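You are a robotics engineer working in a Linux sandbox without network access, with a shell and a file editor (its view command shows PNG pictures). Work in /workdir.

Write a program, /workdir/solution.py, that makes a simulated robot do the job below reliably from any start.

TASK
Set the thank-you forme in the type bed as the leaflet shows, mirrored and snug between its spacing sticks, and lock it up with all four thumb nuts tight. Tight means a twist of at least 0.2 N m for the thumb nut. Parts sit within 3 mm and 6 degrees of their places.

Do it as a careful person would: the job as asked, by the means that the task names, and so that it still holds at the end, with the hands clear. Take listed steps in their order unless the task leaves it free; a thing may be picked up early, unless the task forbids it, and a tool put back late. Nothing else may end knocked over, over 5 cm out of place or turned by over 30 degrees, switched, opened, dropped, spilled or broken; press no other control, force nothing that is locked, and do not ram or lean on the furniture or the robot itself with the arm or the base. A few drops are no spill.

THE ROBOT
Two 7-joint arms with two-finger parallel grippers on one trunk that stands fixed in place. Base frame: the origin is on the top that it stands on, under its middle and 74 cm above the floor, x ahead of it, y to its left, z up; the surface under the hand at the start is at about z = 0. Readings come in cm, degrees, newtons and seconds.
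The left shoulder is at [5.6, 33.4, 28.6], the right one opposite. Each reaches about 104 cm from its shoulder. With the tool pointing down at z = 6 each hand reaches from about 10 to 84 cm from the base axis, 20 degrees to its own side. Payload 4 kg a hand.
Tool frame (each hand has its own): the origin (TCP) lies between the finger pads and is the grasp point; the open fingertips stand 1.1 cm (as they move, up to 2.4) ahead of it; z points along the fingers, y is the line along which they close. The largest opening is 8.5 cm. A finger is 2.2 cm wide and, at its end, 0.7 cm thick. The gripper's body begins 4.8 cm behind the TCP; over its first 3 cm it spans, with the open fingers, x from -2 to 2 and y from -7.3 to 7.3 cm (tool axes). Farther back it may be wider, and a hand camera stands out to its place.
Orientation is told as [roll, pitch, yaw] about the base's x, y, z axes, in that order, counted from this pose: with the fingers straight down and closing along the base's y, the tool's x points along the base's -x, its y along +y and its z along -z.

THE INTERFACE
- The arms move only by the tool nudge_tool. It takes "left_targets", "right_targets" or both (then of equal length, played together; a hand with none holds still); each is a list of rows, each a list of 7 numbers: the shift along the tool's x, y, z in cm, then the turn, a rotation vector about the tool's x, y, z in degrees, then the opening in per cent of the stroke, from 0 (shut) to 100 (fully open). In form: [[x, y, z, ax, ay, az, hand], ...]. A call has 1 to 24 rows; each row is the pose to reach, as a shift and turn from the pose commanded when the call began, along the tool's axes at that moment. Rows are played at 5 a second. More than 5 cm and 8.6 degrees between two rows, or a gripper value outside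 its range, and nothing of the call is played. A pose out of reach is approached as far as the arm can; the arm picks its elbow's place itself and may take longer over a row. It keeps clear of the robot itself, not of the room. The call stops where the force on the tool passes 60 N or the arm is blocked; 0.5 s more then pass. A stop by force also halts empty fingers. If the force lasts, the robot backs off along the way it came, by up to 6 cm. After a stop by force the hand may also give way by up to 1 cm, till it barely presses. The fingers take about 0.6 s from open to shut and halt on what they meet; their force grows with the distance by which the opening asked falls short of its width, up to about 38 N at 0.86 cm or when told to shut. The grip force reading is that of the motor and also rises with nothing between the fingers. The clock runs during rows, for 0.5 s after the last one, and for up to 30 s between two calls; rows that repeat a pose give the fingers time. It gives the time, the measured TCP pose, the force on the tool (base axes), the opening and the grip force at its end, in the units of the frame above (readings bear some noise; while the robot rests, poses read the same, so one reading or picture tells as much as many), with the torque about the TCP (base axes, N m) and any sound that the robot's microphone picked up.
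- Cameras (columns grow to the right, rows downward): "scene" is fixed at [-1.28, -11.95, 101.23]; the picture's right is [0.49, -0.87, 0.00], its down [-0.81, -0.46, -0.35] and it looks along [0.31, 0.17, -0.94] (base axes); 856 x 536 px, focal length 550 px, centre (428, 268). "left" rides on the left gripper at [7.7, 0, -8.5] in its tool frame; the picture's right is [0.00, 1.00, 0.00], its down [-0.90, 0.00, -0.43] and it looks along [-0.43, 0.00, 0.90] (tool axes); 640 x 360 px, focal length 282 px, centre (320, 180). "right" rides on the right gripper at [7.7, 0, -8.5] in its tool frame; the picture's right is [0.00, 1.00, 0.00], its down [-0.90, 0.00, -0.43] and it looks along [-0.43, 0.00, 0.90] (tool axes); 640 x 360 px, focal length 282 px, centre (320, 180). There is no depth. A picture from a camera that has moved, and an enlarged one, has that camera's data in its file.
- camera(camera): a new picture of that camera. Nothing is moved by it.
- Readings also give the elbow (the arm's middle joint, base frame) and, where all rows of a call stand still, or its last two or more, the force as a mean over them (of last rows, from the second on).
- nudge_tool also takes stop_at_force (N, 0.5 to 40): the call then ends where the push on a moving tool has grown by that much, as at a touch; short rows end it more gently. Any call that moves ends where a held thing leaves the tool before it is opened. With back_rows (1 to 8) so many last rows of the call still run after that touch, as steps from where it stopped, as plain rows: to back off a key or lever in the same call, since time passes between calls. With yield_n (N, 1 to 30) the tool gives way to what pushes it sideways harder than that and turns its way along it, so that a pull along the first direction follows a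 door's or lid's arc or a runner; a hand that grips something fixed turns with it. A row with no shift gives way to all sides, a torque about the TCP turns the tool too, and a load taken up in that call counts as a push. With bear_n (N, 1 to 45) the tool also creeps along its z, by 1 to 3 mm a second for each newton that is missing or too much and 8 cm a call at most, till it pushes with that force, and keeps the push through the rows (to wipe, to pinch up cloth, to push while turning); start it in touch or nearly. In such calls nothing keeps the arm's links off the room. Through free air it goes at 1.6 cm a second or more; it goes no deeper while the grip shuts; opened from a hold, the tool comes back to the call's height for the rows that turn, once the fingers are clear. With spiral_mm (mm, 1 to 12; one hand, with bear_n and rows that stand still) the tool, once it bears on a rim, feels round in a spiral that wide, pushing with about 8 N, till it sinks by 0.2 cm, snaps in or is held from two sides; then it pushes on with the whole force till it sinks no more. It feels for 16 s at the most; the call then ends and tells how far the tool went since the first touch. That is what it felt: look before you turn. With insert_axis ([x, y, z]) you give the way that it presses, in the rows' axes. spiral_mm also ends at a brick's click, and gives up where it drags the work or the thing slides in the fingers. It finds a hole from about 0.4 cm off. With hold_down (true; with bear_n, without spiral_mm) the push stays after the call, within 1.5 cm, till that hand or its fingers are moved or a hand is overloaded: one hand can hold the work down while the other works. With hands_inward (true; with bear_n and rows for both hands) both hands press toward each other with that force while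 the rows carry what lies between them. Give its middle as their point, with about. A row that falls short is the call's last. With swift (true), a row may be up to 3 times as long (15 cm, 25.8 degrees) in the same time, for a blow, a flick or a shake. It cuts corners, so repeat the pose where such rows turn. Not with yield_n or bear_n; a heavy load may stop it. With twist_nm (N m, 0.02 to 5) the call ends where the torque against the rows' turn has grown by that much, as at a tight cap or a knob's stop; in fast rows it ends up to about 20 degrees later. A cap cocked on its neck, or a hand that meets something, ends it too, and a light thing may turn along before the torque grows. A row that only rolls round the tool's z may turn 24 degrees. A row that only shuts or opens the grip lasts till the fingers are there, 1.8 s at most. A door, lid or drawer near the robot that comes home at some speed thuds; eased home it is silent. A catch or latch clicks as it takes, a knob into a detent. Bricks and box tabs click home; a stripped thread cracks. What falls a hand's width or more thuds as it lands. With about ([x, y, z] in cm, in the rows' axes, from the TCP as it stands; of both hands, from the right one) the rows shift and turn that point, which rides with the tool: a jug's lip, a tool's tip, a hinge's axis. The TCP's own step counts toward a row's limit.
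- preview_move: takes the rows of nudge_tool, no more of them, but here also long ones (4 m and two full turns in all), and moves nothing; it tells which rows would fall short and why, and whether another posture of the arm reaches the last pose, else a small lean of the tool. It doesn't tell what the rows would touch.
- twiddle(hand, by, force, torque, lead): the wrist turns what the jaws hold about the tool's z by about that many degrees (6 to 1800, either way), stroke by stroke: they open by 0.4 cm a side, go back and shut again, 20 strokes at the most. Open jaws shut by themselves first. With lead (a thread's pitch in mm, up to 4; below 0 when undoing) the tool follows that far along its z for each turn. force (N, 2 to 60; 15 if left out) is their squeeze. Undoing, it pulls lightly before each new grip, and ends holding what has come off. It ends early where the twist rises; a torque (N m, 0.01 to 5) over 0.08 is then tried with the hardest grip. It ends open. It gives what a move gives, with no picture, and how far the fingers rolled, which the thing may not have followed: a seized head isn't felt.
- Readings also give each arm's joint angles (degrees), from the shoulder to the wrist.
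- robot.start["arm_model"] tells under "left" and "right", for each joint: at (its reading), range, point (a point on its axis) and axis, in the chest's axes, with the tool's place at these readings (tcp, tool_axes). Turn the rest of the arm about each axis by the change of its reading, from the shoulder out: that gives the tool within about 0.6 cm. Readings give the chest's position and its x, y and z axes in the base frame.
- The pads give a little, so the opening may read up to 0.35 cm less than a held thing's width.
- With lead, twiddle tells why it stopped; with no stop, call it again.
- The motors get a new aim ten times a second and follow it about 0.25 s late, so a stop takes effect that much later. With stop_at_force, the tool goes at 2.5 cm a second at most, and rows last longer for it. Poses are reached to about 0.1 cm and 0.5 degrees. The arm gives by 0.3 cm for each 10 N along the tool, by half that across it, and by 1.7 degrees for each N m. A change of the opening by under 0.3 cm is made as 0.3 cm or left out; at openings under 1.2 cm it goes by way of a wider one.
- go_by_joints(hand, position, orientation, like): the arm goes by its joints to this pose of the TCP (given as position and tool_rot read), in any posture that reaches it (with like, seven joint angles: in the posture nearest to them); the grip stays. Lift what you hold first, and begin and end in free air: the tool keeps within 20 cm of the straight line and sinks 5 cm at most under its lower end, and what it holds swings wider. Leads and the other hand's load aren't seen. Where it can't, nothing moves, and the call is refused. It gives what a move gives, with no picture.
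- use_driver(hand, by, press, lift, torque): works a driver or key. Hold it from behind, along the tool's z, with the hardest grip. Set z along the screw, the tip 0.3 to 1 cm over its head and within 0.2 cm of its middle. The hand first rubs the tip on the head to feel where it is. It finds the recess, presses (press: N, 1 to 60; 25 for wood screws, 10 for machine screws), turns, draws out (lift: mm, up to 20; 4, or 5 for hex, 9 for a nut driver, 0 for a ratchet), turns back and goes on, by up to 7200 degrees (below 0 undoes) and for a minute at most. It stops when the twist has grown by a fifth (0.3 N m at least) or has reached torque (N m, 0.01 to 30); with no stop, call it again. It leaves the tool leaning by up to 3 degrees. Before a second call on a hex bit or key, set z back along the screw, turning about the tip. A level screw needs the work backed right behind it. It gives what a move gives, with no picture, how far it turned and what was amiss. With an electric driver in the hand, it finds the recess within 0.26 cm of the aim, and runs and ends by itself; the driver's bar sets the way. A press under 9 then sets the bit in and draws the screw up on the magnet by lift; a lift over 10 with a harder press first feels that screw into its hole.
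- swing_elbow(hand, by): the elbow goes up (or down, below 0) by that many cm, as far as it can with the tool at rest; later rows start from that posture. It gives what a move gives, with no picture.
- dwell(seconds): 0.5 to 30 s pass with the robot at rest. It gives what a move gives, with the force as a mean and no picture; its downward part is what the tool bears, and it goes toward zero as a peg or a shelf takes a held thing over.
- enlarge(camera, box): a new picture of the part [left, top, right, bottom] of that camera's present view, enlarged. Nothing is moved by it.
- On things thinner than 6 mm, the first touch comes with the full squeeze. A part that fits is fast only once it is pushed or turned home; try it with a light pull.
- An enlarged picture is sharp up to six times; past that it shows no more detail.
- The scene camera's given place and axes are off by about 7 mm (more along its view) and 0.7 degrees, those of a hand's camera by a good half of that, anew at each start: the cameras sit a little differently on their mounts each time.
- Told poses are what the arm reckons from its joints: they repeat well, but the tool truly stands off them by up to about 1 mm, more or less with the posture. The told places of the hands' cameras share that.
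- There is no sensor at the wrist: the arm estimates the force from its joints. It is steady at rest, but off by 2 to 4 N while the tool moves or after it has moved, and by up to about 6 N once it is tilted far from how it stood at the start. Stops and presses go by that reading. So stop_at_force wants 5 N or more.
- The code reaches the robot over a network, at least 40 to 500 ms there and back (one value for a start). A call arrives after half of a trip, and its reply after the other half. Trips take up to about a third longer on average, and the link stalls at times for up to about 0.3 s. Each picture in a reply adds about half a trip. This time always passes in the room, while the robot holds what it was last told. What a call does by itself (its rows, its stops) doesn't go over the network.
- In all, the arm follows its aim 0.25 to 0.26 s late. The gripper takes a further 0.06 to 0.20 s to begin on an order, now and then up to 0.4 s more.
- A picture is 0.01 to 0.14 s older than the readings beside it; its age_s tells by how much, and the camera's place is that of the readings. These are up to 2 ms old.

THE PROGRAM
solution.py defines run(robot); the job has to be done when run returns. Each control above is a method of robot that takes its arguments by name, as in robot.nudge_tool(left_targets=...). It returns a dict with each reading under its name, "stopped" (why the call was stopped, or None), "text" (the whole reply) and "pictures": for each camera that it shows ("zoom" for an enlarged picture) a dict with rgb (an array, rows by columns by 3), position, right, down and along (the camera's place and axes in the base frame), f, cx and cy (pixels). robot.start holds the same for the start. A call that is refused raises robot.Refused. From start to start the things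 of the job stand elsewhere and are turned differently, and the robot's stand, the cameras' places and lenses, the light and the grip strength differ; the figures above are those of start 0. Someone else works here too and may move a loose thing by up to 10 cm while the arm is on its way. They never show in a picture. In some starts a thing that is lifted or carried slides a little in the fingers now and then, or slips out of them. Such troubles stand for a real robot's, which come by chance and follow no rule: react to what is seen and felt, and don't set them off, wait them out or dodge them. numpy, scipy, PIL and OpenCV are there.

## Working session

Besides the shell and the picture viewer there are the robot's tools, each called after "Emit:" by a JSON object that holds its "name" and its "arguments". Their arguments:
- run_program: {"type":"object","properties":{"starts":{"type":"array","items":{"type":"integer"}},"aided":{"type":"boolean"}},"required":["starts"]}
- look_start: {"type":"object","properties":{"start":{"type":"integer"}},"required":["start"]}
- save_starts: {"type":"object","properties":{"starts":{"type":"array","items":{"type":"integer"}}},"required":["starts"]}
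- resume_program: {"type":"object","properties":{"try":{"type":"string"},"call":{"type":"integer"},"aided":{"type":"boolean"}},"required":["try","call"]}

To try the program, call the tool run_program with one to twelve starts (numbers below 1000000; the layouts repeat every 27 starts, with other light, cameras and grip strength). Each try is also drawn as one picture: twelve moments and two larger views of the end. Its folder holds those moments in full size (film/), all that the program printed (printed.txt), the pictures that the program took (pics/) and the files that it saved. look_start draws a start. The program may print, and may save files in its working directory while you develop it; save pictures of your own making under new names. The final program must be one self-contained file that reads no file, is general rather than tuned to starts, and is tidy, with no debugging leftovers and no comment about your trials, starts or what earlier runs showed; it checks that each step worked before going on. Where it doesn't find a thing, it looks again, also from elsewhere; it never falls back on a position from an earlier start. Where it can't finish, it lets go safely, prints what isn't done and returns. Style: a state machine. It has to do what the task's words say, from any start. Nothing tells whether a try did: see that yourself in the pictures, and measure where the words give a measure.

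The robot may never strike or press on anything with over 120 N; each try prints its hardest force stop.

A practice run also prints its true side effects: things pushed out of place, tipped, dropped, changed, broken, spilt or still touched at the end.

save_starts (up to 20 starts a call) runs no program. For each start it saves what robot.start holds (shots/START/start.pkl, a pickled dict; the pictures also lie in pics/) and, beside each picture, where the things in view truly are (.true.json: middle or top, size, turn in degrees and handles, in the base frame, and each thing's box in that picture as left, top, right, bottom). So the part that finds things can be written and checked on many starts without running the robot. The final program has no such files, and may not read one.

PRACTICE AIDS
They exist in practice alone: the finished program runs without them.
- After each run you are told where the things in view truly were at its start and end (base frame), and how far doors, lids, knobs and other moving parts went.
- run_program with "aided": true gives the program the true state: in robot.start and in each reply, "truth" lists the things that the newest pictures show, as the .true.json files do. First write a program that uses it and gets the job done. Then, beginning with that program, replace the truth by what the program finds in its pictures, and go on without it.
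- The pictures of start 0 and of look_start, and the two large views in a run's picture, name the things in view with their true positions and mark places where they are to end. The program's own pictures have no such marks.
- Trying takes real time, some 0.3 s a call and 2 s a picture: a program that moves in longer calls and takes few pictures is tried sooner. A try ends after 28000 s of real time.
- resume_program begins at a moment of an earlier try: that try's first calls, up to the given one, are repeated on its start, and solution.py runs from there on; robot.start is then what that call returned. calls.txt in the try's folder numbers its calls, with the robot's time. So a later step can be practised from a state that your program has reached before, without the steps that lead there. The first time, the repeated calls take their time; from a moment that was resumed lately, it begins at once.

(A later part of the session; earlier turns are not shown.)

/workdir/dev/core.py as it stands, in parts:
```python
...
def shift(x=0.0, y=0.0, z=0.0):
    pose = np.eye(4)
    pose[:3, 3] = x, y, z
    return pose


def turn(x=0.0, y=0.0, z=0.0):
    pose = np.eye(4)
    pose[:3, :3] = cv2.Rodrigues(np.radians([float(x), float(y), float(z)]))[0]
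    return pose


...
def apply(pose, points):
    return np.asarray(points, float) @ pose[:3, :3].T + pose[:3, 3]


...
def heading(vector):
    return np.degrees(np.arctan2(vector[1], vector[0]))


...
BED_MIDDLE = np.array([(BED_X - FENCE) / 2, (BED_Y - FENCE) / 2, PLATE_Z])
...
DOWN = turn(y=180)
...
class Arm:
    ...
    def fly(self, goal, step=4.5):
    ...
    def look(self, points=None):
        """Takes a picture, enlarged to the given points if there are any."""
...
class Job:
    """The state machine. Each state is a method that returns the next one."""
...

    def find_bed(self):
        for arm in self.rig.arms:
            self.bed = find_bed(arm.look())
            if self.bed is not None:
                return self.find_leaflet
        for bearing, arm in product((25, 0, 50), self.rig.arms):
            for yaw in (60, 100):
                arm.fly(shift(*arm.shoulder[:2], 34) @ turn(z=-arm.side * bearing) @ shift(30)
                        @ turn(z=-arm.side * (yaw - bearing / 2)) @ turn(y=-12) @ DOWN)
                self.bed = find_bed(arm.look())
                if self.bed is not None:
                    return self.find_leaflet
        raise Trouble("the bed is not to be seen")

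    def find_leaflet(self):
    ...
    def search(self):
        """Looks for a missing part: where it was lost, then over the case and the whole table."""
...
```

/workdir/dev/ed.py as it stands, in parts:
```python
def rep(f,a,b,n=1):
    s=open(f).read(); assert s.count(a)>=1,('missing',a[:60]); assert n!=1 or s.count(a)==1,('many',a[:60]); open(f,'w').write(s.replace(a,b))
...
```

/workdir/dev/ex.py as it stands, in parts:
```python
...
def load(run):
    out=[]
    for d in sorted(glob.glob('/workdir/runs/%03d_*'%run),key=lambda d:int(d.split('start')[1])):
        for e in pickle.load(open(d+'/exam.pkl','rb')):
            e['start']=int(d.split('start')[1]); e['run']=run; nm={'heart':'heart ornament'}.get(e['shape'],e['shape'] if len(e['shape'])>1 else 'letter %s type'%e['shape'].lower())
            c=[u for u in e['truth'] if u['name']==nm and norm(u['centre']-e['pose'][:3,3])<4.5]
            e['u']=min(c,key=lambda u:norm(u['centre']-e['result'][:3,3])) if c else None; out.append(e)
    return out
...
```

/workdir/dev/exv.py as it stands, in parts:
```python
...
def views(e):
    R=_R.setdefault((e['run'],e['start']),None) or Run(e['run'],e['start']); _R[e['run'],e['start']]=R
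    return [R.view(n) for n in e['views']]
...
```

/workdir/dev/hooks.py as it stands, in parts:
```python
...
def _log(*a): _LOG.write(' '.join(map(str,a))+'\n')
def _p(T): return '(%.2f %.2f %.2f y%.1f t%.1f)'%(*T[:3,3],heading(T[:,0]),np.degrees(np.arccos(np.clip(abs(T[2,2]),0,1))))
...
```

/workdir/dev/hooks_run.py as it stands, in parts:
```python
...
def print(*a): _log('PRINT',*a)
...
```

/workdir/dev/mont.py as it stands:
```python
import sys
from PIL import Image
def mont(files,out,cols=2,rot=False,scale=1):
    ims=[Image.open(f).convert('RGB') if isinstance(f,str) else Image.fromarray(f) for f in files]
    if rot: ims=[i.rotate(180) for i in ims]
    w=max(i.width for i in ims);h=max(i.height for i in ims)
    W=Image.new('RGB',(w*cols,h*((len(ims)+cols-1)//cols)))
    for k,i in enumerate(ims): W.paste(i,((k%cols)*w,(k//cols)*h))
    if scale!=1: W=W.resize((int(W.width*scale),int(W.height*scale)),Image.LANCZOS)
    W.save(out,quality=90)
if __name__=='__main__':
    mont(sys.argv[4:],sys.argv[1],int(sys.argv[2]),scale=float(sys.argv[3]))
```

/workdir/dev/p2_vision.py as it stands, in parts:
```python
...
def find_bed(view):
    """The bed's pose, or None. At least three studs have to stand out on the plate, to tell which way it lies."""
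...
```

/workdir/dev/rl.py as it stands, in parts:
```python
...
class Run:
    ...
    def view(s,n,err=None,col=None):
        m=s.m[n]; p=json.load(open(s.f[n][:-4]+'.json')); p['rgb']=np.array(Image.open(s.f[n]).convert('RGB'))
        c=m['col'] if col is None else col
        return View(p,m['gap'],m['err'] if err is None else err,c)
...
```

```bash
cd /workdir/dev; cat p3_arm.py
```

```text
# ---------------------------------------------------------------- moving

SHOULDER_Z = 28.6
SHOULDERS = {"left": np.array([6, 33, SHOULDER_Z]), "right": np.array([6, -33, SHOULDER_Z])}
UPPER_ARM, FOREARM, HAND = 42.1, 31.4, 31.0
WRIST_REACH = (25.8, 71.8)
ROLL_LIMIT = 164
REST_HEIGHT = 13
TOUCH = 10            # newtons; well above the error of the force reading

# Balls that cover the hand, in the tool's frame: x, y, z, radius.
HAND_BALLS = np.array([(0, 0, 0, 1.5), (0, 3.2, -2.5, 2.2), (0, -3.2, -2.5, 2.2),
                       (0, 4.8, -6.3, 2.5), (0, -4.8, -6.3, 2.5), (0, 0, -9, 4), (0, 0, -15, 4.7),
                       (0, 0, -22, 4.7), (0, 0, -30, 6), (8, 0, -9.5, 3.2),
                       (5.5, 2.5, -17, 3), (5.5, -2.5, -17, 3)])
# The robot's mast, its foot, its bracket and the arms' columns: pose, size, rounding.
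ROBOT_BOXES = [(shift(), (0, 0, 200), 3), (shift(), (0, 0, 8), 5.3), (shift(-1.5, 0, 9), (18, 5.5, 3), 0),
               *((shift(*shoulder[:2]), (0, 0, 60), 5.5) for shoulder in SHOULDERS.values())]
WALL_Y = -36          # in the bed's frame


def links(stance):
    """The upper arm, forearm and hand as vectors in the arm's upright plane, with the elbow up.

    A stance is a pose as the arm sees it: the wrist's bearing and level distance from the shoulder,
    the TCP's height, the outward and sideways parts of the tool's axis, and the last joint's roll."""
    _, radius, z, outward, sideways, _ = stance
    hand = HAND * np.array([outward, sideways, -np.sqrt(max(0, 1 - outward ** 2 - sideways ** 2))])
    wrist = np.array([radius, 0, z - hand[2] - SHOULDER_Z])
    bend = (UPPER_ARM ** 2 + wrist @ wrist - FOREARM ** 2) / (2 * UPPER_ARM * norm(wrist))
    rise = np.arccos(min(bend, 1)) + np.arctan2(wrist[2], radius)
    upper = UPPER_ARM * np.array([np.cos(rise), 0, np.sin(rise)])
    return upper, wrist - upper, hand


def wrist_bend(stance):
    """The sine of the angle by which the hand hangs below the forearm's line."""
    _, fore, hand = links(stance)
    return (hand[0] * fore[2] - hand[2] * fore[0]) / (HAND * FOREARM)


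def rows_needed(a, b, step):
    way = between(a, b)
    return max(norm(way[:3]) / step, norm(way[3:]) / 7.3)


class Rig:
    """The robot with its newest readings."""

    def __init__(self, robot):
        self.robot = robot
        self.readings = robot.start
        self.obstacles = list(ROBOT_BOXES)
        self.arms = [Arm(self, "left"), Arm(self, "right")]

    def learn_room(self, bed, leaflet, share_seen):
        """Adds the leaflet's stand, wider if little of it was seen, and the wall behind it to the obstacles."""
        width, height = np.add(LEAFLET_SIZE, (2 if share_seen > GOOD_FIT else 50, 1))
        self.obstacles = ROBOT_BOXES + [(bed @ leaflet @ shift(0, -20, height / 2), (width, 40, height), 0.5),
                                        (bed @ shift(0, WALL_Y - 50), (400, 100, 400), 0)]
        for arm in self.arms:
            arm.reserve_rest()

    def call(self, control, **arguments):
        try:
            reply = getattr(self.robot, control)(**arguments)
        except self.robot.Refused as refusal:
            raise Trouble(f"{control} was refused: {refusal}") from refusal
        if "left_position" in reply:
            self.readings = reply
        return reply


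class Arm:
    def __init__(self, rig, name):
        self.rig, self.name = rig, name
        self.shoulder = SHOULDERS[name]
        self.side = np.sign(self.shoulder[1])
        self.opening = STROKE
        self.parked = False
        self.rest = []
        self.load = np.empty((0, 3))
        self.mount_error = np.eye(4)
        self.table_colour = None

    def reading(self, name):
        return np.array(self.rig.readings[f"{self.name}_{name}"], float)

    @property
    def other(self):
        return next(arm for arm in self.rig.arms if arm is not self)

    @property
    def gap(self):
        return float(self.reading("finger_gap"))

    @property
    def pose(self):
        roll, pitch, yaw = self.reading("tool_rot")
        return shift(*self.reading("position")) @ turn(z=yaw) @ turn(y=pitch) @ turn(x=roll) @ DOWN

    def tool(self, stance):
        """The tool's pose in a stance."""
        upper, fore, hand = links(stance)
        hinge = np.cross(unit(hand), unit(fore)) - (0, 0.3, 0)
        front = unit(np.cross(hinge, hand))
        pose = shift(*(upper + fore + hand))
        pose[:3, :3] = np.transpose([front, np.cross(unit(hand), front), unit(hand)])
        return shift(*self.shoulder) @ turn(z=stance[0]) @ pose @ turn(z=-stance[5])

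    def stance(self, tool):
        wrist = tool[:3, 3] - HAND * tool[:3, 2] - self.shoulder
        axis = apply(turn(z=-heading(wrist)), tool[:3, 2])
        stance = np.array([heading(wrist), norm(wrist[:2]), tool[2, 3], *axis[:2], 0])
        stance[5] = -heading(tool[:3, 0] @ self.tool(stance)[:3, :3])
        return stance

    @property
    def roll(self):
        return -self.side * self.reading("joint angles")[6]

    def clearance(self, tool):
        """The least distance of the hand, its load and the arm from the robot, the leaflet and the wall."""
        centres = apply(tool, np.vstack([HAND_BALLS[:, :3], self.load]))
        radii = np.r_[HAND_BALLS[:, 3], [0.5] * len(self.load)]
        gaps = [box_distance(centres, pose, size) - rounding - radii
                for pose, size, rounding in self.rig.obstacles + self.other.rest]
        arm = np.linspace(self.shoulder, tool[:3, 3] - HAND * tool[:3, 2], 12)
        from_mast = norm(arm[:, :2], axis=1) - 7.5 - 2 * np.sin(np.linspace(0, np.pi, 12))
        return min(np.min(gaps), from_mast.min())

    def reaches(self, tool, margin=0.5):
        """Whether the arm can take this pose, well off its limits and its singular postures."""
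        wrist = tool[:3, 3] - HAND * tool[:3, 2] - self.shoulder
        if tool[2, 2] > -0.35 or not WRIST_REACH[0] < norm(wrist) < WRIST_REACH[1]:
            return False
        stance = self.stance(tool)
        upper, fore, hand = map(unit, links(stance))
        return (-97 < self.side * stance[0] < 115 and abs(stance[5]) < ROLL_LIMIT
                and upper[0] > 0.12 and hand @ fore > -0.3
                and wrist_bend(stance) > 0.5 + 0.4 * hand[2] and self.clearance(tool) > margin)

    def strain(self, tool):
        """A cost for a pose that grows toward the arm's limits and toward obstacles."""
        stance = self.stance(tool)
        return (abs(stance[5]) ** 3 / 4e5 + 30 * max(0, 0.4 - wrist_bend(stance))
                + 3 * max(0, 11 - links(stance)[0][0]) + 6 * max(0, 3.5 - self.clearance(tool)))

    @property
    def holding(self):
        return self.opening == 0 and self.gap > 0.7

    def rows(self, poses):
        here = self.pose
        return {f"{self.name}_targets": [[*between(here, pose).tolist(), 100 * self.opening / STROKE]
                                         for pose in poses]}

    def play(self, poses, **options):
        """Runs through the poses and comes to rest. Returns why it stopped early, or None."""
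        for first in range(0, len(poses), 22):
            part = poses[first:first + 22]
            reply = self.rig.call("nudge_tool", **self.rows(part + part[-1:] * 2), **options)
            if "left the tool" in (reply["stopped"] or ""):
                raise Trouble("the part has slipped out of the fingers")
            if reply["stopped"]:
                return reply["stopped"]
        return None

    def line(self, *goals, step=2.0, **options):
        """Goes straight to each goal in turn. Returns why it stopped early, or None."""
        poses = [self.pose]
        for goal in goals:
            start, count = poses[-1], int(rows_needed(poses[-1], goal, step)) + 1
            poses += [start @ motion(between(start, goal) * (k + 1) / count) for k in range(count)]
        return self.play(poses[1:], **options)

    def feel(self, *goals, step=0.4):
        """Goes straight toward each goal in turn, and tells whether a touch ended the move."""
        return bool(self.line(*goals, step=step, stop_at_force=TOUCH))

    def feel_round(self):
        """Bears down lightly and feels round in a spiral until the held part sinks."""
        self.rig.call("nudge_tool", **self.rows([self.pose] * 3), bear_n=6, spiral_mm=4)

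    def twist(self, angle, torque, calls):
        """Rolls the tool by an angle, spread over some calls. Returns why it stopped early, or None."""
        steps = np.linspace(0, angle / calls, 23)[1:]
        stops = (self.play([self.pose @ turn(z=step) for step in steps], twist_nm=torque) for _ in range(calls))
        return next(filter(None, stops), None)

    def set_fingers(self, opening):
        opening = float(np.clip(opening, 0, STROKE))
        if opening != self.opening:
            self.opening, self.load = opening, np.empty((0, 3))
            self.play([self.pose])

    def sweep(self, start, goal, step):
        """The poses from one stance to another, a row apart."""
        probes = [self.tool(stance) for stance in np.linspace(start, goal, 13)]
        count = 12 * max(rows_needed(a, b, step) for a, b in zip(probes, probes[1:]))
        return (self.tool(stance) for stance in np.linspace(start, goal, int(count) + 2)[1:])

    def route(self, goal):
        """Stances that lead clear of everything to a pose: straight, or else by short detours."""
        def needed(pose):
            return min(1.5, *(clearance - 0.4 + 0.1 * norm(pose[:3, 3] - end[:3, 3]) for end, clearance in ends))

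        def clear(a, b):
            return all(self.clearance(pose) > needed(pose) for pose in self.sweep(a, b, 2))

        def detour(via):
            return sum(norm((via - end) * (0.7, 1, 1, 30, 30, 0.15)) for end in (start, finish))

        ends = [(end, self.clearance(end)) for end in (self.pose, goal)]
        start, finish = self.stance(self.pose), self.stance(goal)
        start[5] = self.roll + wrap(start[5] - self.roll)
        if clear(start, finish):
            return [start, finish]
        heights = np.unique(np.ceil([start[2], finish[2], start[2] + 8, REST_HEIGHT]) // 2 * 2 + 1)
        grid = np.array(list(product(range(-100, 101, 10), (29, 37, 45, 55), heights, [0], [0],
                                     range(-160, 161, 40))))
        vias = (via for via in [start + (0, 0, 6, 0, 0, 0)] + sorted(grid, key=detour)
                if links(via)[0][0] > 8 and self.reaches(self.tool(via), needed(self.tool(via)) + 1))
        outward, inward = [[start]], [[finish]]
        for via in islice(vias, 300):
            there = next((way + [via] for way in outward[:2] + outward[:1:-1][:3] if clear(way[-1], via)), None)
            onward = next(([via] + way for way in inward[:2] + inward[:1:-1][:3] if clear(way[0], via)), None)
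            if there and onward:
                return there + onward[1:]
            outward += [there] if there else []
            inward += [onward] if onward else []
        raise Trouble("there is no clear way for the arm")

    def travel(self, goal, step=4.5):
        """Goes through free air to the goal, with the other arm out of the way."""
        if not self.other.parked:
            self.other.park()
        self.parked = False
        self.fly(goal, step)
        error = between(self.pose, goal)
        if norm(error[:3]) > 0.6 or norm(error[3:]) > 3:
            self.fly(goal, step)
            if apart(self.pose, goal) > 0.6 or norm(between(self.pose, goal)[3:]) > 3:
                raise Trouble("the arm fell short")

    def fly(self, goal, step=4.5):
        way = self.route(goal)
        poses = [pose for a, b in zip(way, way[1:]) for pose in self.sweep(a, b, step)]
        for part in np.array_split(poses, 1 + len(poses) // 14):
            stopped = self.play(list(part))
            if stopped:
                raise Trouble(stopped)
            self.raise_elbow()

    def raise_elbow(self):
        """Brings the elbow back over the line from shoulder to wrist if it has drifted off."""
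        elbow = self.reading("elbow")
        inward = -self.side * apply(turn(z=-self.stance(self.pose)[0]), elbow - self.shoulder)[1]
        if not -10 < inward < np.clip(norm(elbow[:2]) - 10, 2, 10):
            self.rig.call("swing_elbow", hand=self.name, by=30)

    def rest_pose(self):
        """The pose in which the arm is folded up and swung as far to its own side as there is room."""
        rolls, found = sorted((-110, 0, 110), key=lambda roll: abs(roll - self.roll)), []
        for bearing in range(-50, 71, 10):
            poses = [self.tool((self.side * bearing, 29, REST_HEIGHT, 0, 0, roll)) for roll in rolls]
            free = [pose for pose in poses if self.reaches(pose, 1.5)]
            if found and not free:
                break
            found = free
        return found[0] if found else self.pose

    def reserve_rest(self):
        """Marks the room that the arm takes when it is parked, for the other arm to keep out of."""
        bearing = self.stance(self.rest_pose())[0]
        self.rest = [(shift(*self.shoulder) @ turn(z=bearing) @ shift(16), (32, 0, 100), 7)]

    def park(self):
        self.fly(self.rest_pose())
        self.parked = True

    def look(self, points=None):
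        """Takes a picture, enlarged to the given points if there are any."""
        if points is None:
            picture = self.rig.call("camera", camera=self.name)["pictures"][self.name]
        else:
            local = apply(inv(self.pose @ CAMERA @ self.mount_error), points)
            pixels = np.clip(PICTURE / 2 + FOCAL * local[:, :2] / np.maximum(local[:, 2:], 1), 0, PICTURE)
            half = PICTURE / 2 * np.clip(((np.ptp(pixels, axis=0) + 24) / PICTURE).max(), 0.2, 1)
            centre = np.clip((pixels.min(0) + pixels.max(0)) / 2, half, PICTURE - half)
            box = np.round(np.r_[centre - half, centre + half]).astype(int).tolist()
            picture = self.rig.call("enlarge", camera=self.name, box=box)["pictures"]["zoom"]
        view = View(picture, self.gap, self.mount_error, self.table_colour)
        if view.table_colour is None:
            colours = view.log_colour[view.clear > 0]
            view.table_colour = np.median(colours[colours[:, 1] > np.median(colours[:, 1])]
                                          @ (np.eye(3) - [[0], [1], [0]]), axis=0)
        return view
```

```bash
cd /workdir/dev; grep -n "def find_bed" -A48 p2_vision.py; cat l7.py; cat x7.py; cat mk.sh
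```

```text
179:def find_bed(view):
180-    """The bed's pose, or None. At least three studs have to stand out on the plate, to tell which way it lies."""
181-    def stud_contrast(pose):
182-        patches = [apply(pose, np.add(list(product(np.linspace(-0.6, 0.6, 9), repeat=2)), stud)
183-                         @ np.eye(2, 3) + (0, 0, STUD_Z - 0.8)) for stud in STUDS]
184-        return sorted(sample(spots, view.project(patch)[None]).max() for patch in patches)[1]
185-
186-    spots = cv2.morphologyEx(view.log_colour[..., 2], cv2.MORPH_TOPHAT, np.ones((11, 11)))
187-    for pose, length, width in view.blobs("bed", PLATE_Z):
188-        if 17 < length < 25 and 14 < width < 23:
189-            beds = [fit(BED, pose @ turn(z=yaw) @ shift(*-BED_MIDDLE), [view],
190-                        (2, 2, 0.5, 0.4, 0.4, 10), 1.5) for yaw in range(0, 360, 90)]
191-            poses = [bed.pose for bed in beds if bed.quality > GOOD_FIT]
192-            best = max(poses, key=stud_contrast, default=None)
193-            if best is not None and stud_contrast(best) > 0.3:
194-                return shift(*best[:2, 3]) @ turn(z=heading(best[:, 0]))
195-    return None
196-
197-
198-def find_leaflet(views, bed):
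199-    """The leaflet's pose in the bed's frame, from the borders of its pictures, and the share of them seen."""
200-    seen = fit(BED, bed, views, (2, 2, 0.02, 0.05, 0.05, 1), 2.5)
201-    bed = seen.pose if seen.quality > GOOD_FIT else bed
202-    ring = circle(1, corners=12) @ [(3.5, 0, 0), (0, 0, 2.9)]
203-    points = np.array([[np.add(middle, ring * scale * (1.15 if middle[2] < 10 else 1))
204-                        for middle in LEAFLET_PICTURES] for scale in (0.8, 1.25)]).reshape(2, -1, 3)
205-    greens = [cv2.GaussianBlur(view.log_colour[..., 1], (0, 0), 1.5) * view.clear for view in views]
206-
207-    def borders(pose):
208-        inside, outside = np.stack([sample(green, view.project(apply(bed @ pose, points)))
209-                                    for view, green in zip(views, greens)], axis=1)
210-        shown = inside * outside > 0
211-        return np.mean((np.tanh(5 * (outside - inside)) * shown).sum(0) / np.maximum(shown.sum(0), 1))
212-
213-    leans = [turn(z=yaw) @ turn(x=LEAFLET_LEAN) for yaw in range(-12, 13, 2)]
214-    best = max((shift(x, y) @ lean for x, y, lean in product(np.arange(-10, 32, 0.7), np.arange(-24, 0, 0.6), leans)),
215-               key=borders)
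216-    return best, borders(best)
217-
218-
219-def lookalikes(shape, pose):
220-    """The pose, and the one that only a close fit tells from it: a stick on its side, a bar turned round."""
221-    return [pose] + [pose @ way for kind, way in (("stick", turn(x=90)), ("bar", turn(z=180))) if kind == shape.kind]
222-
223-
224-def find_plain_parts(view, floor):
225-    """The sticks, bars and nuts that lie flat. floor(pose) is the level that they lie on."""
226-    things = []
227-    for shape in (STICK, BAR, NUT):
from l6 import *
out={}; ims=[]
for name,true,view in firstviews():
    b=find_bed(view); e=None if b is None else between(true,b)
    c='-' if b is None else 'Y' if norm(e[:2])<2 and abs(e[5])<4 else 'WRONG%s'%e.round()
    k=re.match(r'[rs][\d_]+',name)[0]; out[k]=out.get(k,'')+c
    if k=='r24_69' and len(out[k])>2: ims.append(view.rgb.astype(np.uint8))
print(' '.join('%s:%s'%kv for kv in out.items() if kv[0][0]=='r' or 'WRONG' in kv[1]))
print(sum('Y' in v for k,v in out.items() if k[0]=='s'),'of',sum(k[0]=='s' for k in out))
mont(ims,'/workdir/v/a.png',3,scale=0.8)
for r in pickle.load(open('/tmp/rows.pkl','rb')):
    if r[1] and r[0][0]=='r' and r[5]<0.45: print(r[0],np.round(r[2:],2))

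def _fc(self):
    for x in (25,8,-9):
        try:
            self.look_at(apply(self.bed,(x,-8,4)),34); v=self.arm.look(); _log(' leafview',v.n)
        except Trouble as e: _log(' leafview none',e)
    return None
Job.find_case=_fc
cd /workdir/dev; cat p1_model.py p2_vision.py p3_arm.py p4_job.py > core.py
if [ "$1" = final ]; then cp core.py ../solution.py; else cat core.py hooks.py hooks_run.py $@ > ../solution.py; fi
python3 -c "import ast;ast.parse(open('/workdir/solution.py').read())"
```

```bash
cd /workdir/dev; cat l6.py | head -50; ls ../shots | wc -l; ls ../shots/81 ../shots/81/pics 2>/dev/null | head -20
```

```text
from rl import *
import re
def firstviews():
    TRUE={}; views=[]
    for d in sorted(glob.glob('/workdir/runs/0[123]*/views.pkl')):
        n,s=map(int,re.search(r'(\d+)_start(\d+)',d).groups()); V=pickle.load(open(d,'rb')); beds=[v['bed'] for v in V if v.get('bed') is not None]
        if len(beds)<15 or n<13: continue
        TRUE[s%27]=beds[14]; r=Run(n,s)
        if len(r.f)<15 or V[0]['n']!=1: continue
        for k,m in enumerate(V[:12]):
            if m['bed'] is None or (s==63 and k<4): views.append(('r%d_%d#%d'%(n,s,m['n']),s,r.view(m['n'])))
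    for d in sorted(glob.glob('/workdir/shots/*/start.pkl')):
        s=int(d.split('/')[-2]); P=pickle.load(open(d,'rb'))['pictures']
        for c in('left','right'):
            view=View(P[c],8.5); colours = view.log_colour[view.clear > 0]
            view.table_colour = np.median(colours[colours[:, 1] > np.median(colours[:, 1])] @ (np.eye(3) - [[0], [1], [0]]), axis=0)
            views.append(('s%d%s'%(s,c[0]),s,view))
    return [(n,TRUE[s%27],v) for n,s,v in views]
if __name__=='__main__':
    rows=[]
    for name,true,view in firstviews():
        spots = cv2.morphologyEx(view.log_colour[..., 2], cv2.MORPH_TOPHAT, np.ones((11, 11)))
        def sc(pose):
            patches = [apply(pose, np.add(list(product(np.linspace(-0.6, 0.6, 9), repeat=2)), stud) @ np.eye(2, 3) + (0, 0, STUD_Z - 0.8)) for stud in STUDS]
            return np.sort([sample(spots, view.project(patch)[None]).max() for patch in patches])
        for pose, length, width in view.blobs("bed", PLATE_Z):
            if 17 < length < 25 and 14 < width < 23:
                for yaw in range(0,360,90):
                    b=fit(BED, pose @ turn(z=yaw) @ shift(*-BED_MIDDLE), [view],(2, 2, 0.5, 0.4, 0.4, 10), 1.5); e=between(true,b.pose)
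                    rows.append((name,norm(e[:2])<2 and abs(e[5])<4,b.quality,view.shows(apply(b.pose,BED.edges[:,0])).mean(),*sc(b.pose)))
    pickle.dump(rows,open('/tmp/rows.pkl','wb'))
    good=np.array([r[2:] for r in rows if r[1]]); bad=np.array([r[2:] for r in rows if not r[1] and r[2]>0.6])
    print(len(good),len(bad)); np.set_printoptions(precision=2,suppress=True)
    print(np.percentile(good,[0,5,10,25,50],axis=0)); print(np.percentile(bad,[50,90,95,99,100],axis=0))
    for r in rows:
        if not r[1] and r[2]>0.6 and r[5]+r[6]>0.3: print(r[0],np.array(r[2:]))
80
../shots/81:
pics
start.pkl

../shots/81/pics:
000_left.json
000_left.png
000_left.true.json
000_right.json
000_right.png
000_right.true.json
000_scene.json
000_scene.png
000_scene.true.json
```

```bash
cd /workdir/dev; cat > l8.py <<'E'
from rl import *
import re
TRUE={}
for d in sorted(glob.glob('/workdir/runs/0[123]*/views.pkl')):
    n,s=map(int,re.search(r'(\d+)_start(\d+)',d).groups()); V=pickle.load(open(d,'rb')); beds=[v['bed'] for v in V if v.get('bed') is not None]
    if len(beds)<15 or n<13: continue
    TRUE[s%27]=beds[14]
pickle.dump(TRUE,open('/workdir/dev/truebeds.pkl','wb'))
for k in sorted(TRUE):
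    b=TRUE[k]; m=apply(b,BED_MIDDLE)
    st=[pickle.load(open('/workdir/shots/%d/start.pkl'%s,'rb')) for s in (81+k,108+k)]
    print(k,m[:2].round(0),round(heading(b[:,0])),[(np.round(s['left_position']).tolist(),np.round(s['right_position']).tolist()) for s in st])
E
python3 l8.py; python3 -c "
import json;d=json.load(open('/workdir/shots/81/pics/000_scene.true.json'));print(str(d)[:1500])"
```

```text
0 [39.  5.] 90 [([41.0, 20.0, 33.0], [45.0, -11.0, 29.0]), ([47.0, 27.0, 29.0], [44.0, -15.0, 29.0])]
1 [38. 18.] 45 [([50.0, 52.0, 33.0], [38.0, 3.0, 33.0]), ([39.0, 49.0, 33.0], [38.0, 1.0, 35.0])]
2 [42. 22.] 45 [([42.0, 60.0, 29.0], [38.0, 0.0, 32.0]), ([45.0, 54.0, 33.0], [37.0, 5.0, 27.0])]
3 [42. 29.] 45 [([44.0, 53.0, 34.0], [38.0, 3.0, 27.0]), ([37.0, 48.0, 33.0], [38.0, 1.0, 29.0])]
4 [34.  0.] 90 [([42.0, 18.0, 26.0], [49.0, -24.0, 31.0]), ([48.0, 25.0, 25.0], [43.0, -17.0, 32.0])]
5 [46. 25.] 45 [([43.0, 50.0, 29.0], [38.0, -0.0, 35.0]), ([46.0, 59.0, 26.0], [37.0, 6.0, 29.0])]
6 [45. 18.] 45 [([47.0, 49.0, 29.0], [38.0, 2.0, 25.0]), ([42.0, 53.0, 35.0], [37.0, 4.0, 25.0])]
7 [49. 29.] 45 [([43.0, 59.0, 28.0], [37.0, 4.0, 25.0]), ([45.0, 57.0, 27.0], [45.0, 8.0, 29.0])]
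8 [34. -0.] 90 [([52.0, 15.0, 24.0], [47.0, -28.0, 25.0]), ([42.0, 18.0, 33.0], [47.0, -27.0, 34.0])]
9 [53. 25.] 45 [([44.0, 64.0, 31.0], [37.0, 5.0, 31.0]), ([41.0, 47.0, 31.0], [38.0, 1.0, 33.0])]
10 [49. 22.] 45 [([49.0, 52.0, 33.0], [38.0, 2.0, 26.0]), ([46.0, 60.0, 24.0], [37.0, 4.0, 29.0])]
11 [42. 15.] 45 [([45.0, 60.0, 24.0], [38.0, 1.0, 32.0]), ([41.0, 47.0, 29.0], [38.0, -0.0, 25.0])]
12 [45. 18.] 45 [([51.0, 55.0, 25.0], [37.0, 7.0, 33.0]), ([43.0, 54.0, 33.0], [38.0, 2.0, 26.0])]
13 [34. -0.] 90 [([45.0, 10.0, 30.0], [45.0, -30.0, 34.0]), ([44.0, 14.0, 33.0], [50.0, -29.0, 33.0])]
14 [42. 22.] 45 [([39.0, 49.0, 32.0], [37.0, 7.0, 31.0]), ([41.0, 58.0, 27.0], [37.0, 6.0, 34.0])]
15 [38. 25.] 45 [([41.0, 42.0, 31.0], [37.0, 6.0, 29.0]), ([49.0, 60.0, 28.0], [37.0, 3.0, 27.0])]
16 [39.  5.] 90 [([42.0, 18.0, 34.0], [44.0, -13.0, 32.0]), ([42.0, 19.0, 32.0], [50.0, -22.0, 25.0])]
17 [34.  0.] 90 [([44.0, 14.0, 33.0], [43.0, -15.0, 25.0]), ([43.0, 17.0, 29.0], [47.0, -27.0, 34.0])]
18 [39.  5.] 90 [([49.0, 24.0, 26.0], [44.0, -12.0, 33.0]), ([51.0, 20.0, 24.0], [43.0, -16.0, 30.0])]
19 [39.  5.] 90 [([50.0, 20.0, 29.0], [44.0, -13.0, 27.0]), ([47.0, 27.0, 26.0], [44.0, -14.0, 30.0])]
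{'time_s': 0.0, 'things': [{'name': 'spacing stick', 'centre': [21.5, -13.6, 0.7], 'size': [13.0, 1.2, 1.4], 'yaw': -115.0, 'tilt': 0, 'foot_top_z': [0.0, 1.4], 'box': [458, 328, 495, 391]}, {'name': 'letter t type', 'centre': [33.3, 30.8, 1.7], 'size': [2.3, 3.4, 2.3], 'yaw': -89.0, 'tilt': 0, 'foot_top_z': [0.5, 2.8], 'box': [331, 169, 351, 191]}, {'name': 'letter h type', 'centre': [40.1, 42.9, 1.7], 'size': [2.8, 3.4, 2.3], 'yaw': 91.0, 'tilt': 0, 'foot_top_z': [0.5, 2.8], 'box': [308, 111, 329, 134]}, {'name': 'letter a type', 'centre': [26.4, 24.7, 1.7], 'size': [2.7, 3.4, 2.3], 'yaw': -86.0, 'tilt': 0, 'foot_top_z': [0.5, 2.8], 'box': [332, 211, 353, 234]}, {'name': 'letter n type', 'centre': [26.2, 36.7, 1.7], 'size': [2.5, 3.4, 2.3], 'yaw': -89.0, 'tilt': 0, 'foot_top_z': [0.5, 2.8], 'box': [287, 177, 309, 200]}, {'name': 'letter k type', 'centre': [40.4, 24.9, 1.7], 'size': [2.6, 3.4, 2.3], 'yaw': 89.0, 'tilt': 0, 'foot_top_z': [0.5, 2.8], 'box': [375, 160, 395, 183]}, {'name': 'spacing stick', 'centre': [29.7, -19.1, 0.7], 'size': [13.0, 1.2, 1.4], 'yaw': -78.0, 'tilt': 0, 'foot_top_z': [0.0, 1.4], 'box': [492, 327, 555, 361]}, {'name': 'heart ornament', 'centre': [33.1, 42.8, 1.7], 'size': [2.2, 3.4, 2.3], 'yaw': -93.0, 'tilt': 0, 'foot_top_z': [0.5, 2.8], 'box': [287, 136, 308, 158]}, {'name': 'letter y type', 'centre': [40.2, 36.9, 1.7], 'size': [3.0, 3.4, 2.3], 'yaw': -89.0, 'tilt': 0, 'foot_top_z': [0.5, 2.8], 'box': [329, 127, 351, 151]}, {'name': 'letter o t
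```

```bash
cd /workdir/dev; mkdir -p old25; cp p?_*.py old25/; cat ed.py; python3 - <<'E'
from ed import *
rep(J,'''    def find_bed(self):
        for arm in self.rig.arms:
            self.bed = find_bed(arm.look())
            if self.bed is not None:
                return self.find_leaflet
        for bearing, arm in product((25, 0, 50), self.rig.arms):
            for yaw in (60, 100):
                arm.fly(shift(*arm.shoulder[:2], 34) @ turn(z=-arm.side * bearing) @ shift(30)
                        @ turn(z=-arm.side * (yaw - bearing / 2)) @ turn(y=-12) @ DOWN)
                self.bed = find_bed(arm.look())
''','''    def find_bed(self):
        """Looks for the bed from where the hands are, then from the free room between their places at the start."""
        for arm in self.rig.arms:
            self.bed = find_bed(arm.look())
            if self.bed is not None:
                return self.find_leaflet
        middle = np.mean([self.rig.robot.start[f"{arm.name}_position"][1] for arm in self.rig.arms])
        for bearing, arm, yaw in product((0, 25, -20, 50), self.rig.arms, (60, 100)):
            tool = (shift(*arm.shoulder[:2], 34) @ turn(z=-arm.side * bearing) @ shift(30)
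                    @ turn(z=-arm.side * (yaw - bearing / 2)) @ turn(y=-12) @ DOWN)
            if abs(tool[1, 3] - middle) < 27:
                arm.fly(tool)
                self.bed = find_bed(arm.look())
''')
E
cat hooks_run.py | head -60; cat hooks.py | head -60
```

```text
def rep(f,a,b,n=1):
    s=open(f).read(); assert s.count(a)>=1,('missing',a[:60]); assert n!=1 or s.count(a)==1,('many',a[:60]); open(f,'w').write(s.replace(a,b))
def between(f,a,b,new):
    s=open(f).read(); i=s.index(a); j=s.index(b,i+1) if b else len(s); open(f,'w').write(s[:i]+new+s[j:])
M,V,A,J='p1_model.py','p2_vision.py','p3_arm.py','p4_job.py'
_T0=_time.time(); _EXAM=[]; _INJECT=[0]; _SKIP=[False]
def print(*a): _log('PRINT',*a)
def _snapshot(j,name):
    L=lambda a:None if a is None else np.asarray(a).tolist()
    return dict(state=name,bed=L(j.bed),case=j.case and L(j.case.pose),arm=j.arm.name,arms=[(a.opening,a.parked,L(a.mount_error),L(a.table_colour)) for a in j.rig.arms],
        slots=[(bool(s.filled),bool(s.tight),bool(s.doubted)) for s in j.slots],slot=j.slot and j.slots.index(j.slot),things=[(t.shape.name,L(t.pose)) for t in j.things],
        missing=j.missing and (j.missing[0].name,L(j.missing[1])),jammed=bool(j.jammed),leaflet=(L(j.leaflet[0]),float(j.leaflet[1])))
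def _restore(j,s,look=True):
    A=lambda a:None if a is None else np.array(a)
    SH={x.name:x for x in [*SORTS.values(),STICK,BAR,NUT]}
    j.bed=A(s['bed']); j.case=s['case'] and Thing(CASE,A(s['case'])); j.arm=j.rig.arms[s['arm']=='right']
    j.leaflet=(A(s['leaflet'][0]),s['leaflet'][1]); j.rig.learn_room(j.bed,*j.leaflet)
    for a,(o,p,m,c) in zip(j.rig.arms,s['arms']): a.opening,a.parked,a.mount_error,a.table_colour=o,p,A(m),A(c)
    for x,v in zip(j.slots,s['slots']): x.filled,x.tight,x.doubted=v
    j.slot=None if s['slot'] is None else j.slots[s['slot']]; j.things=[Thing(SH[n],A(p)) for n,p in s['things']]
    j.missing=s['missing'] and (SH[s['missing'][0]],A(s['missing'][1])); j.jammed=s['jammed']
    def first():
        for spot in SURVEY[1:4]: j.scan(apply(j.bed,(*spot,0)),34,30,False)
        del j.find_bed
        return getattr(j,s['state'])
    j.find_bed=first
_RESUME=None
def _dump():
    _pickle.dump(_VIEWS,open('views.pkl','wb')); _pickle.dump(_SNAP,open('snap.pkl','wb')); _pickle.dump(_EXAM,open('exam.pkl','wb'))
_carry=Job.carry; _DROPPED=set(); _RNG=[None]
def _carry2(self):
    rng=_RNG[0]
    if self.slot not in _DROPPED and self.in_bed(self.transfer.goal):
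        _DROPPED.add(self.slot)
        if rng.random()<_INJECT[0]:
            arm,shape,grip=self.arm,self.thing.shape,self.transfer.grip; goal=Thing(shape,self.transfer.goal)
            arm.load=apply(grip.held,shape.corners); arm.line(raised(arm.pose,CARRY_HEIGHT-self.thing.foot),step=1.2)
            way=arm.route(raised(grip.tool(goal.pose),CARRY_HEIGHT-goal.foot)); poses=[p for a,b in zip(way,way[1:]) for p in arm.sweep(a,b,2.5)]
            u=min(1,rng.uniform(0,1.15)); arm.play(poses[:max(1,int(u*len(poses)))])
            tumble=rng.random()<0.5 and shape is not BAR and not self.in_bed(arm.pose,3)
            if tumble:
                for a in (50,-50,40,-40):
                    p=raised(arm.pose@(turn(x=a) if shape is STICK else turn(y=a)),1.5)
                    if arm.reaches(p,2): arm.fly(p); break
            arm.set_fingers(grip.width+1.2); self.rig.call('dwell',seconds=0.5); arm.set_fingers(0)
            _log('INJECTED',self.slot.label,'u%.2f'%u,'tumble',tumble,'bed',(inv(self.bed)@arm.pose)[:2,3].round(1))
            raise Trouble('injected drop')
    return _carry(self)
Job.carry=_carry2
_tighten=Job.spin_down
def _tighten2(self):
    if not _SKIP[0]: return _tighten(self)
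    self.slot.tight=True
    return self.accept
Job.spin_down=_tighten2
def _wrap(name):
    f=getattr(Job,name)
    def g(self,*a,**k):
        _log('STATE',name,self.slot.label if self.slot else '','#%d real %.0f'%(_N[0],_time.time()-_T0))
        _STATE[0]=name
        if name in('choose','search','survey','inspect'): _SNAP[_N[0]]=_snapshot(self,name)
        if name=='accept': _dump()
        if _time.time()-_T0>_LIMIT: raise RuntimeError('development time limit')
        r=f(self,*a,**k)
        if name=='study_leaflet': _log(' leaflet',_p(self.leaflet[0]),self.leaflet[1])

# ================= development harness =================
import time as _time, pickle as _pickle, traceback as _tb
_LOG=open('log.txt','w',buffering=1); _VIEWS=[]; _N=[0]; _TRUTH=[None]; _HELD=[None]; _STATE=['']; _SNAP={}
def _log(*a): _LOG.write(' '.join(map(str,a))+'\n')
def _p(T): return '(%.2f %.2f %.2f y%.1f t%.1f)'%(*T[:3,3],heading(T[:,0]),np.degrees(np.arccos(np.clip(abs(T[2,2]),0,1))))
_call=Rig.call
def _call2(self,control,**a):
    t=_time.time(); _N[0]+=1
    try: r=_call(self,control,**a)
    except Trouble as e: _N[0]-=1; _log('   refused',e); raise
    if r.get('truth'): _TRUTH[0]=r['truth']
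    h=a.get('hand') or a.get('camera') or ('left' if 'left_targets' in a else 'right')
    if 'left_position' in r:
        _log('   #%d %s %s n%d'%(_N[0],control[:5],h[0],len(a.get(h+'_targets',[]))),{k:v for k,v in a.items() if 'targets' not in k and k!='hand'} or '',*[str(r[h+'_'+k]).replace(' ','') for k in('position','tool_rot','wrist_force','finger_gap',*(('moment','gripper_force') if _STATE[0]=='tighten' else ()))],'q',np.round(r[h+'_joint angles']).astype(int)[[2,3,5,6]],'t%.0f'%r['clock'],(r['stopped'] or '')[:90],{k:v for k,v in r.items() if not k.startswith(('left','right','chest','truth','text','pictures','stopped','clock'))} or '')
        arm=self.arms[h=='right']
        if arm.opening==0 and _TRUTH[0] and _JOB[0].thing is not None and _STATE[0] not in('push_stick','tamp','drag'):
            if _STATE[0]=='pick' and arm.holding:
                c=_JOB[0].thing.pose[:3,3]; ds=[norm(c-u['centre']) for u in _TRUTH[0]]; k=int(np.argmin(ds)); _HELD[0]=_TRUTH[0][k]['name'] if ds[k]<1.2 else None
            us=[u for u in r.get('truth') or [] if u['name']==_HELD[0]]
            if us:
                u=min(us,key=lambda u:norm(u['centre']-arm.pose[:3,3])); _log('    H',apply(inv(arm.pose),u['centre']).round(2).tolist(),'tilt',u['tilt'],'at',u['centre'],'F',r[h+'_gripper_force'])
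    return r
Rig.call=_call2
_look=Arm.look
def _look2(self,points=None):
    v=_look(self,points); v.n=_N[0]
    _VIEWS.append(dict(n=_N[0],arm=self.name,gap=self.gap,err=self.mount_error,col=v.table_colour,tool=self.pose,truth=_TRUTH[0],bed=_JOB[0].bed)); _log('   #%d look'%_N[0],self.name,'f%.0f'%v.f)
    return v
Arm.look=_look2
_JOB=[None]
def _cmp(t):
    if not _TRUTH[0]: return ''
    b=min(_TRUTH[0],key=lambda u:norm(np.array(u['centre'])-t.pose[:3,3]))
    d=t.pose[:3,3]-b['centre']
    return '' if norm(d)>2 else '~%s d(%.2f %.2f %.2f) y%.0f tilt%d'%(b['name'].replace('letter ','')[:7],*d,wrap(heading(t.pose[:,0])-b['yaw']-180),b['tilt'])
def _t(t): return '%s %s q%.2f %s'%(t.shape.name,_p(t.pose),t.quality,_cmp(t))
_ex=Job.examine
def _ex2(self,shape,pose):
    r=_ex(self,shape,pose); _log(' examined',r and (_t(r),r.pose[2,:3].round(2))); return r
Job.examine=_ex2
```

```bash
cd /workdir/dev; cat > x8.py <<'E'

_fb=find_bed
def find_bed(view):
    b=_fb(view); _log('BEDVIEW',view.n,'none' if b is None else _p(b)); return None
Job.recover=lambda self: None
E
sh mk.sh x8.py; sed -n 60,100p hooks_run.py
```

```text
        if name=='study_leaflet': _log(' leaflet',_p(self.leaflet[0]),self.leaflet[1])
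        if name=='calibrate':
            _log(' leaflet',_p(self.leaflet[0]),self.leaflet[1]); _log(' bed',_p(self.bed),*[(between(np.eye(4),a.mount_error).round(2).tolist(),a.table_colour.round(2)) for a in self.rig.arms])
        if name in('survey','search'):
            _log(' case',self.case and _p(self.case.pose),'found',sorted(t.shape.name[-5:] for t in self.things))
            for t in self.things:
                if name=='survey' or t.shape is self.missing[0]: _log('  thing',_t(t))
        if name=='choose' and r==self.approach:
            t=self.transfer; _log(' plan',self.thing.shape.name,t.arm.name,t.finish.__name__,'cost %.0f w%.1f open %.1f'%(t.grip.cost,t.grip.width,t.opening),_p(t.grip.taking(self.thing.pose)),'->',_p(t.goal),'lean',_p(t.grip.tool(t.goal))[-6:])
        return r
    g.__name__=name; setattr(Job,name,g)
_LIMIT=4200
for _n in 'find_bed find_leaflet calibrate study_leaflet find_case survey choose search approach pick carry put_down drag slide_sort push_stick tamp lay_bar start_nut spin_down tighten check accept inspect recover finish'.split():
    _wrap(_n)
_fe=fit_edges
def fit_edges(shape,views,lp,spread,reach):
    import sys
    x,q=_fe(shape,views,lp,spread,reach); f=sys._getframe(1); names=[]
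    while f and len(names)<5: names.append(f.f_code.co_name); f=f.f_back
    who=[n for n in names if n in('measure_hold','calibrate','look_at_bed','sees_placed')]
    if who and not (who[0]=='look_at_bed' and reach>1 and q<0.6): _log('  fit',who[0],shape.name,np.round(x,2).tolist(),'q%.2f'%q)
    return x,q
_sa=Job.see_again
def _sa2(self,view,thing):
    r=_sa(self,view,thing); _log(' seen',r and _t(r)); return r
Job.see_again=_sa2
_mh=Job.measure_hold
def _mh2(self):
    _mh(self); _log(' hold',_t(Thing(self.thing.shape,self.arm.pose@self.transfer.grip.held)))
Job.measure_hold=_mh2
def _wrap_sil(name):
    f=getattr(Silhouettes,name)
    def g(self,pose):
        t0=_time.time(); r=f(self,pose); j=_JOB[0]
        _log(' silhouette',name,[v.n for v in self.views],'from',_p(pose),'->',_t(r),'up',r.pose[2,:3].round(2),'%.0fs'%(_time.time()-t0))
        _EXAM.append(dict(how=name,shape=self.shape.name,pose=pose,views=[v.n for v in self.views],known=[(t.shape.name,t.pose) for t in j.known()],supports=self.supports,result=r.pose,q=r.quality,truth=_TRUTH[0]))
        return r
    setattr(Silhouettes,name,g)
_wrap_sil('near'); _wrap_sil('anywhere')
def _setup(robot): pass
def run(robot):
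```

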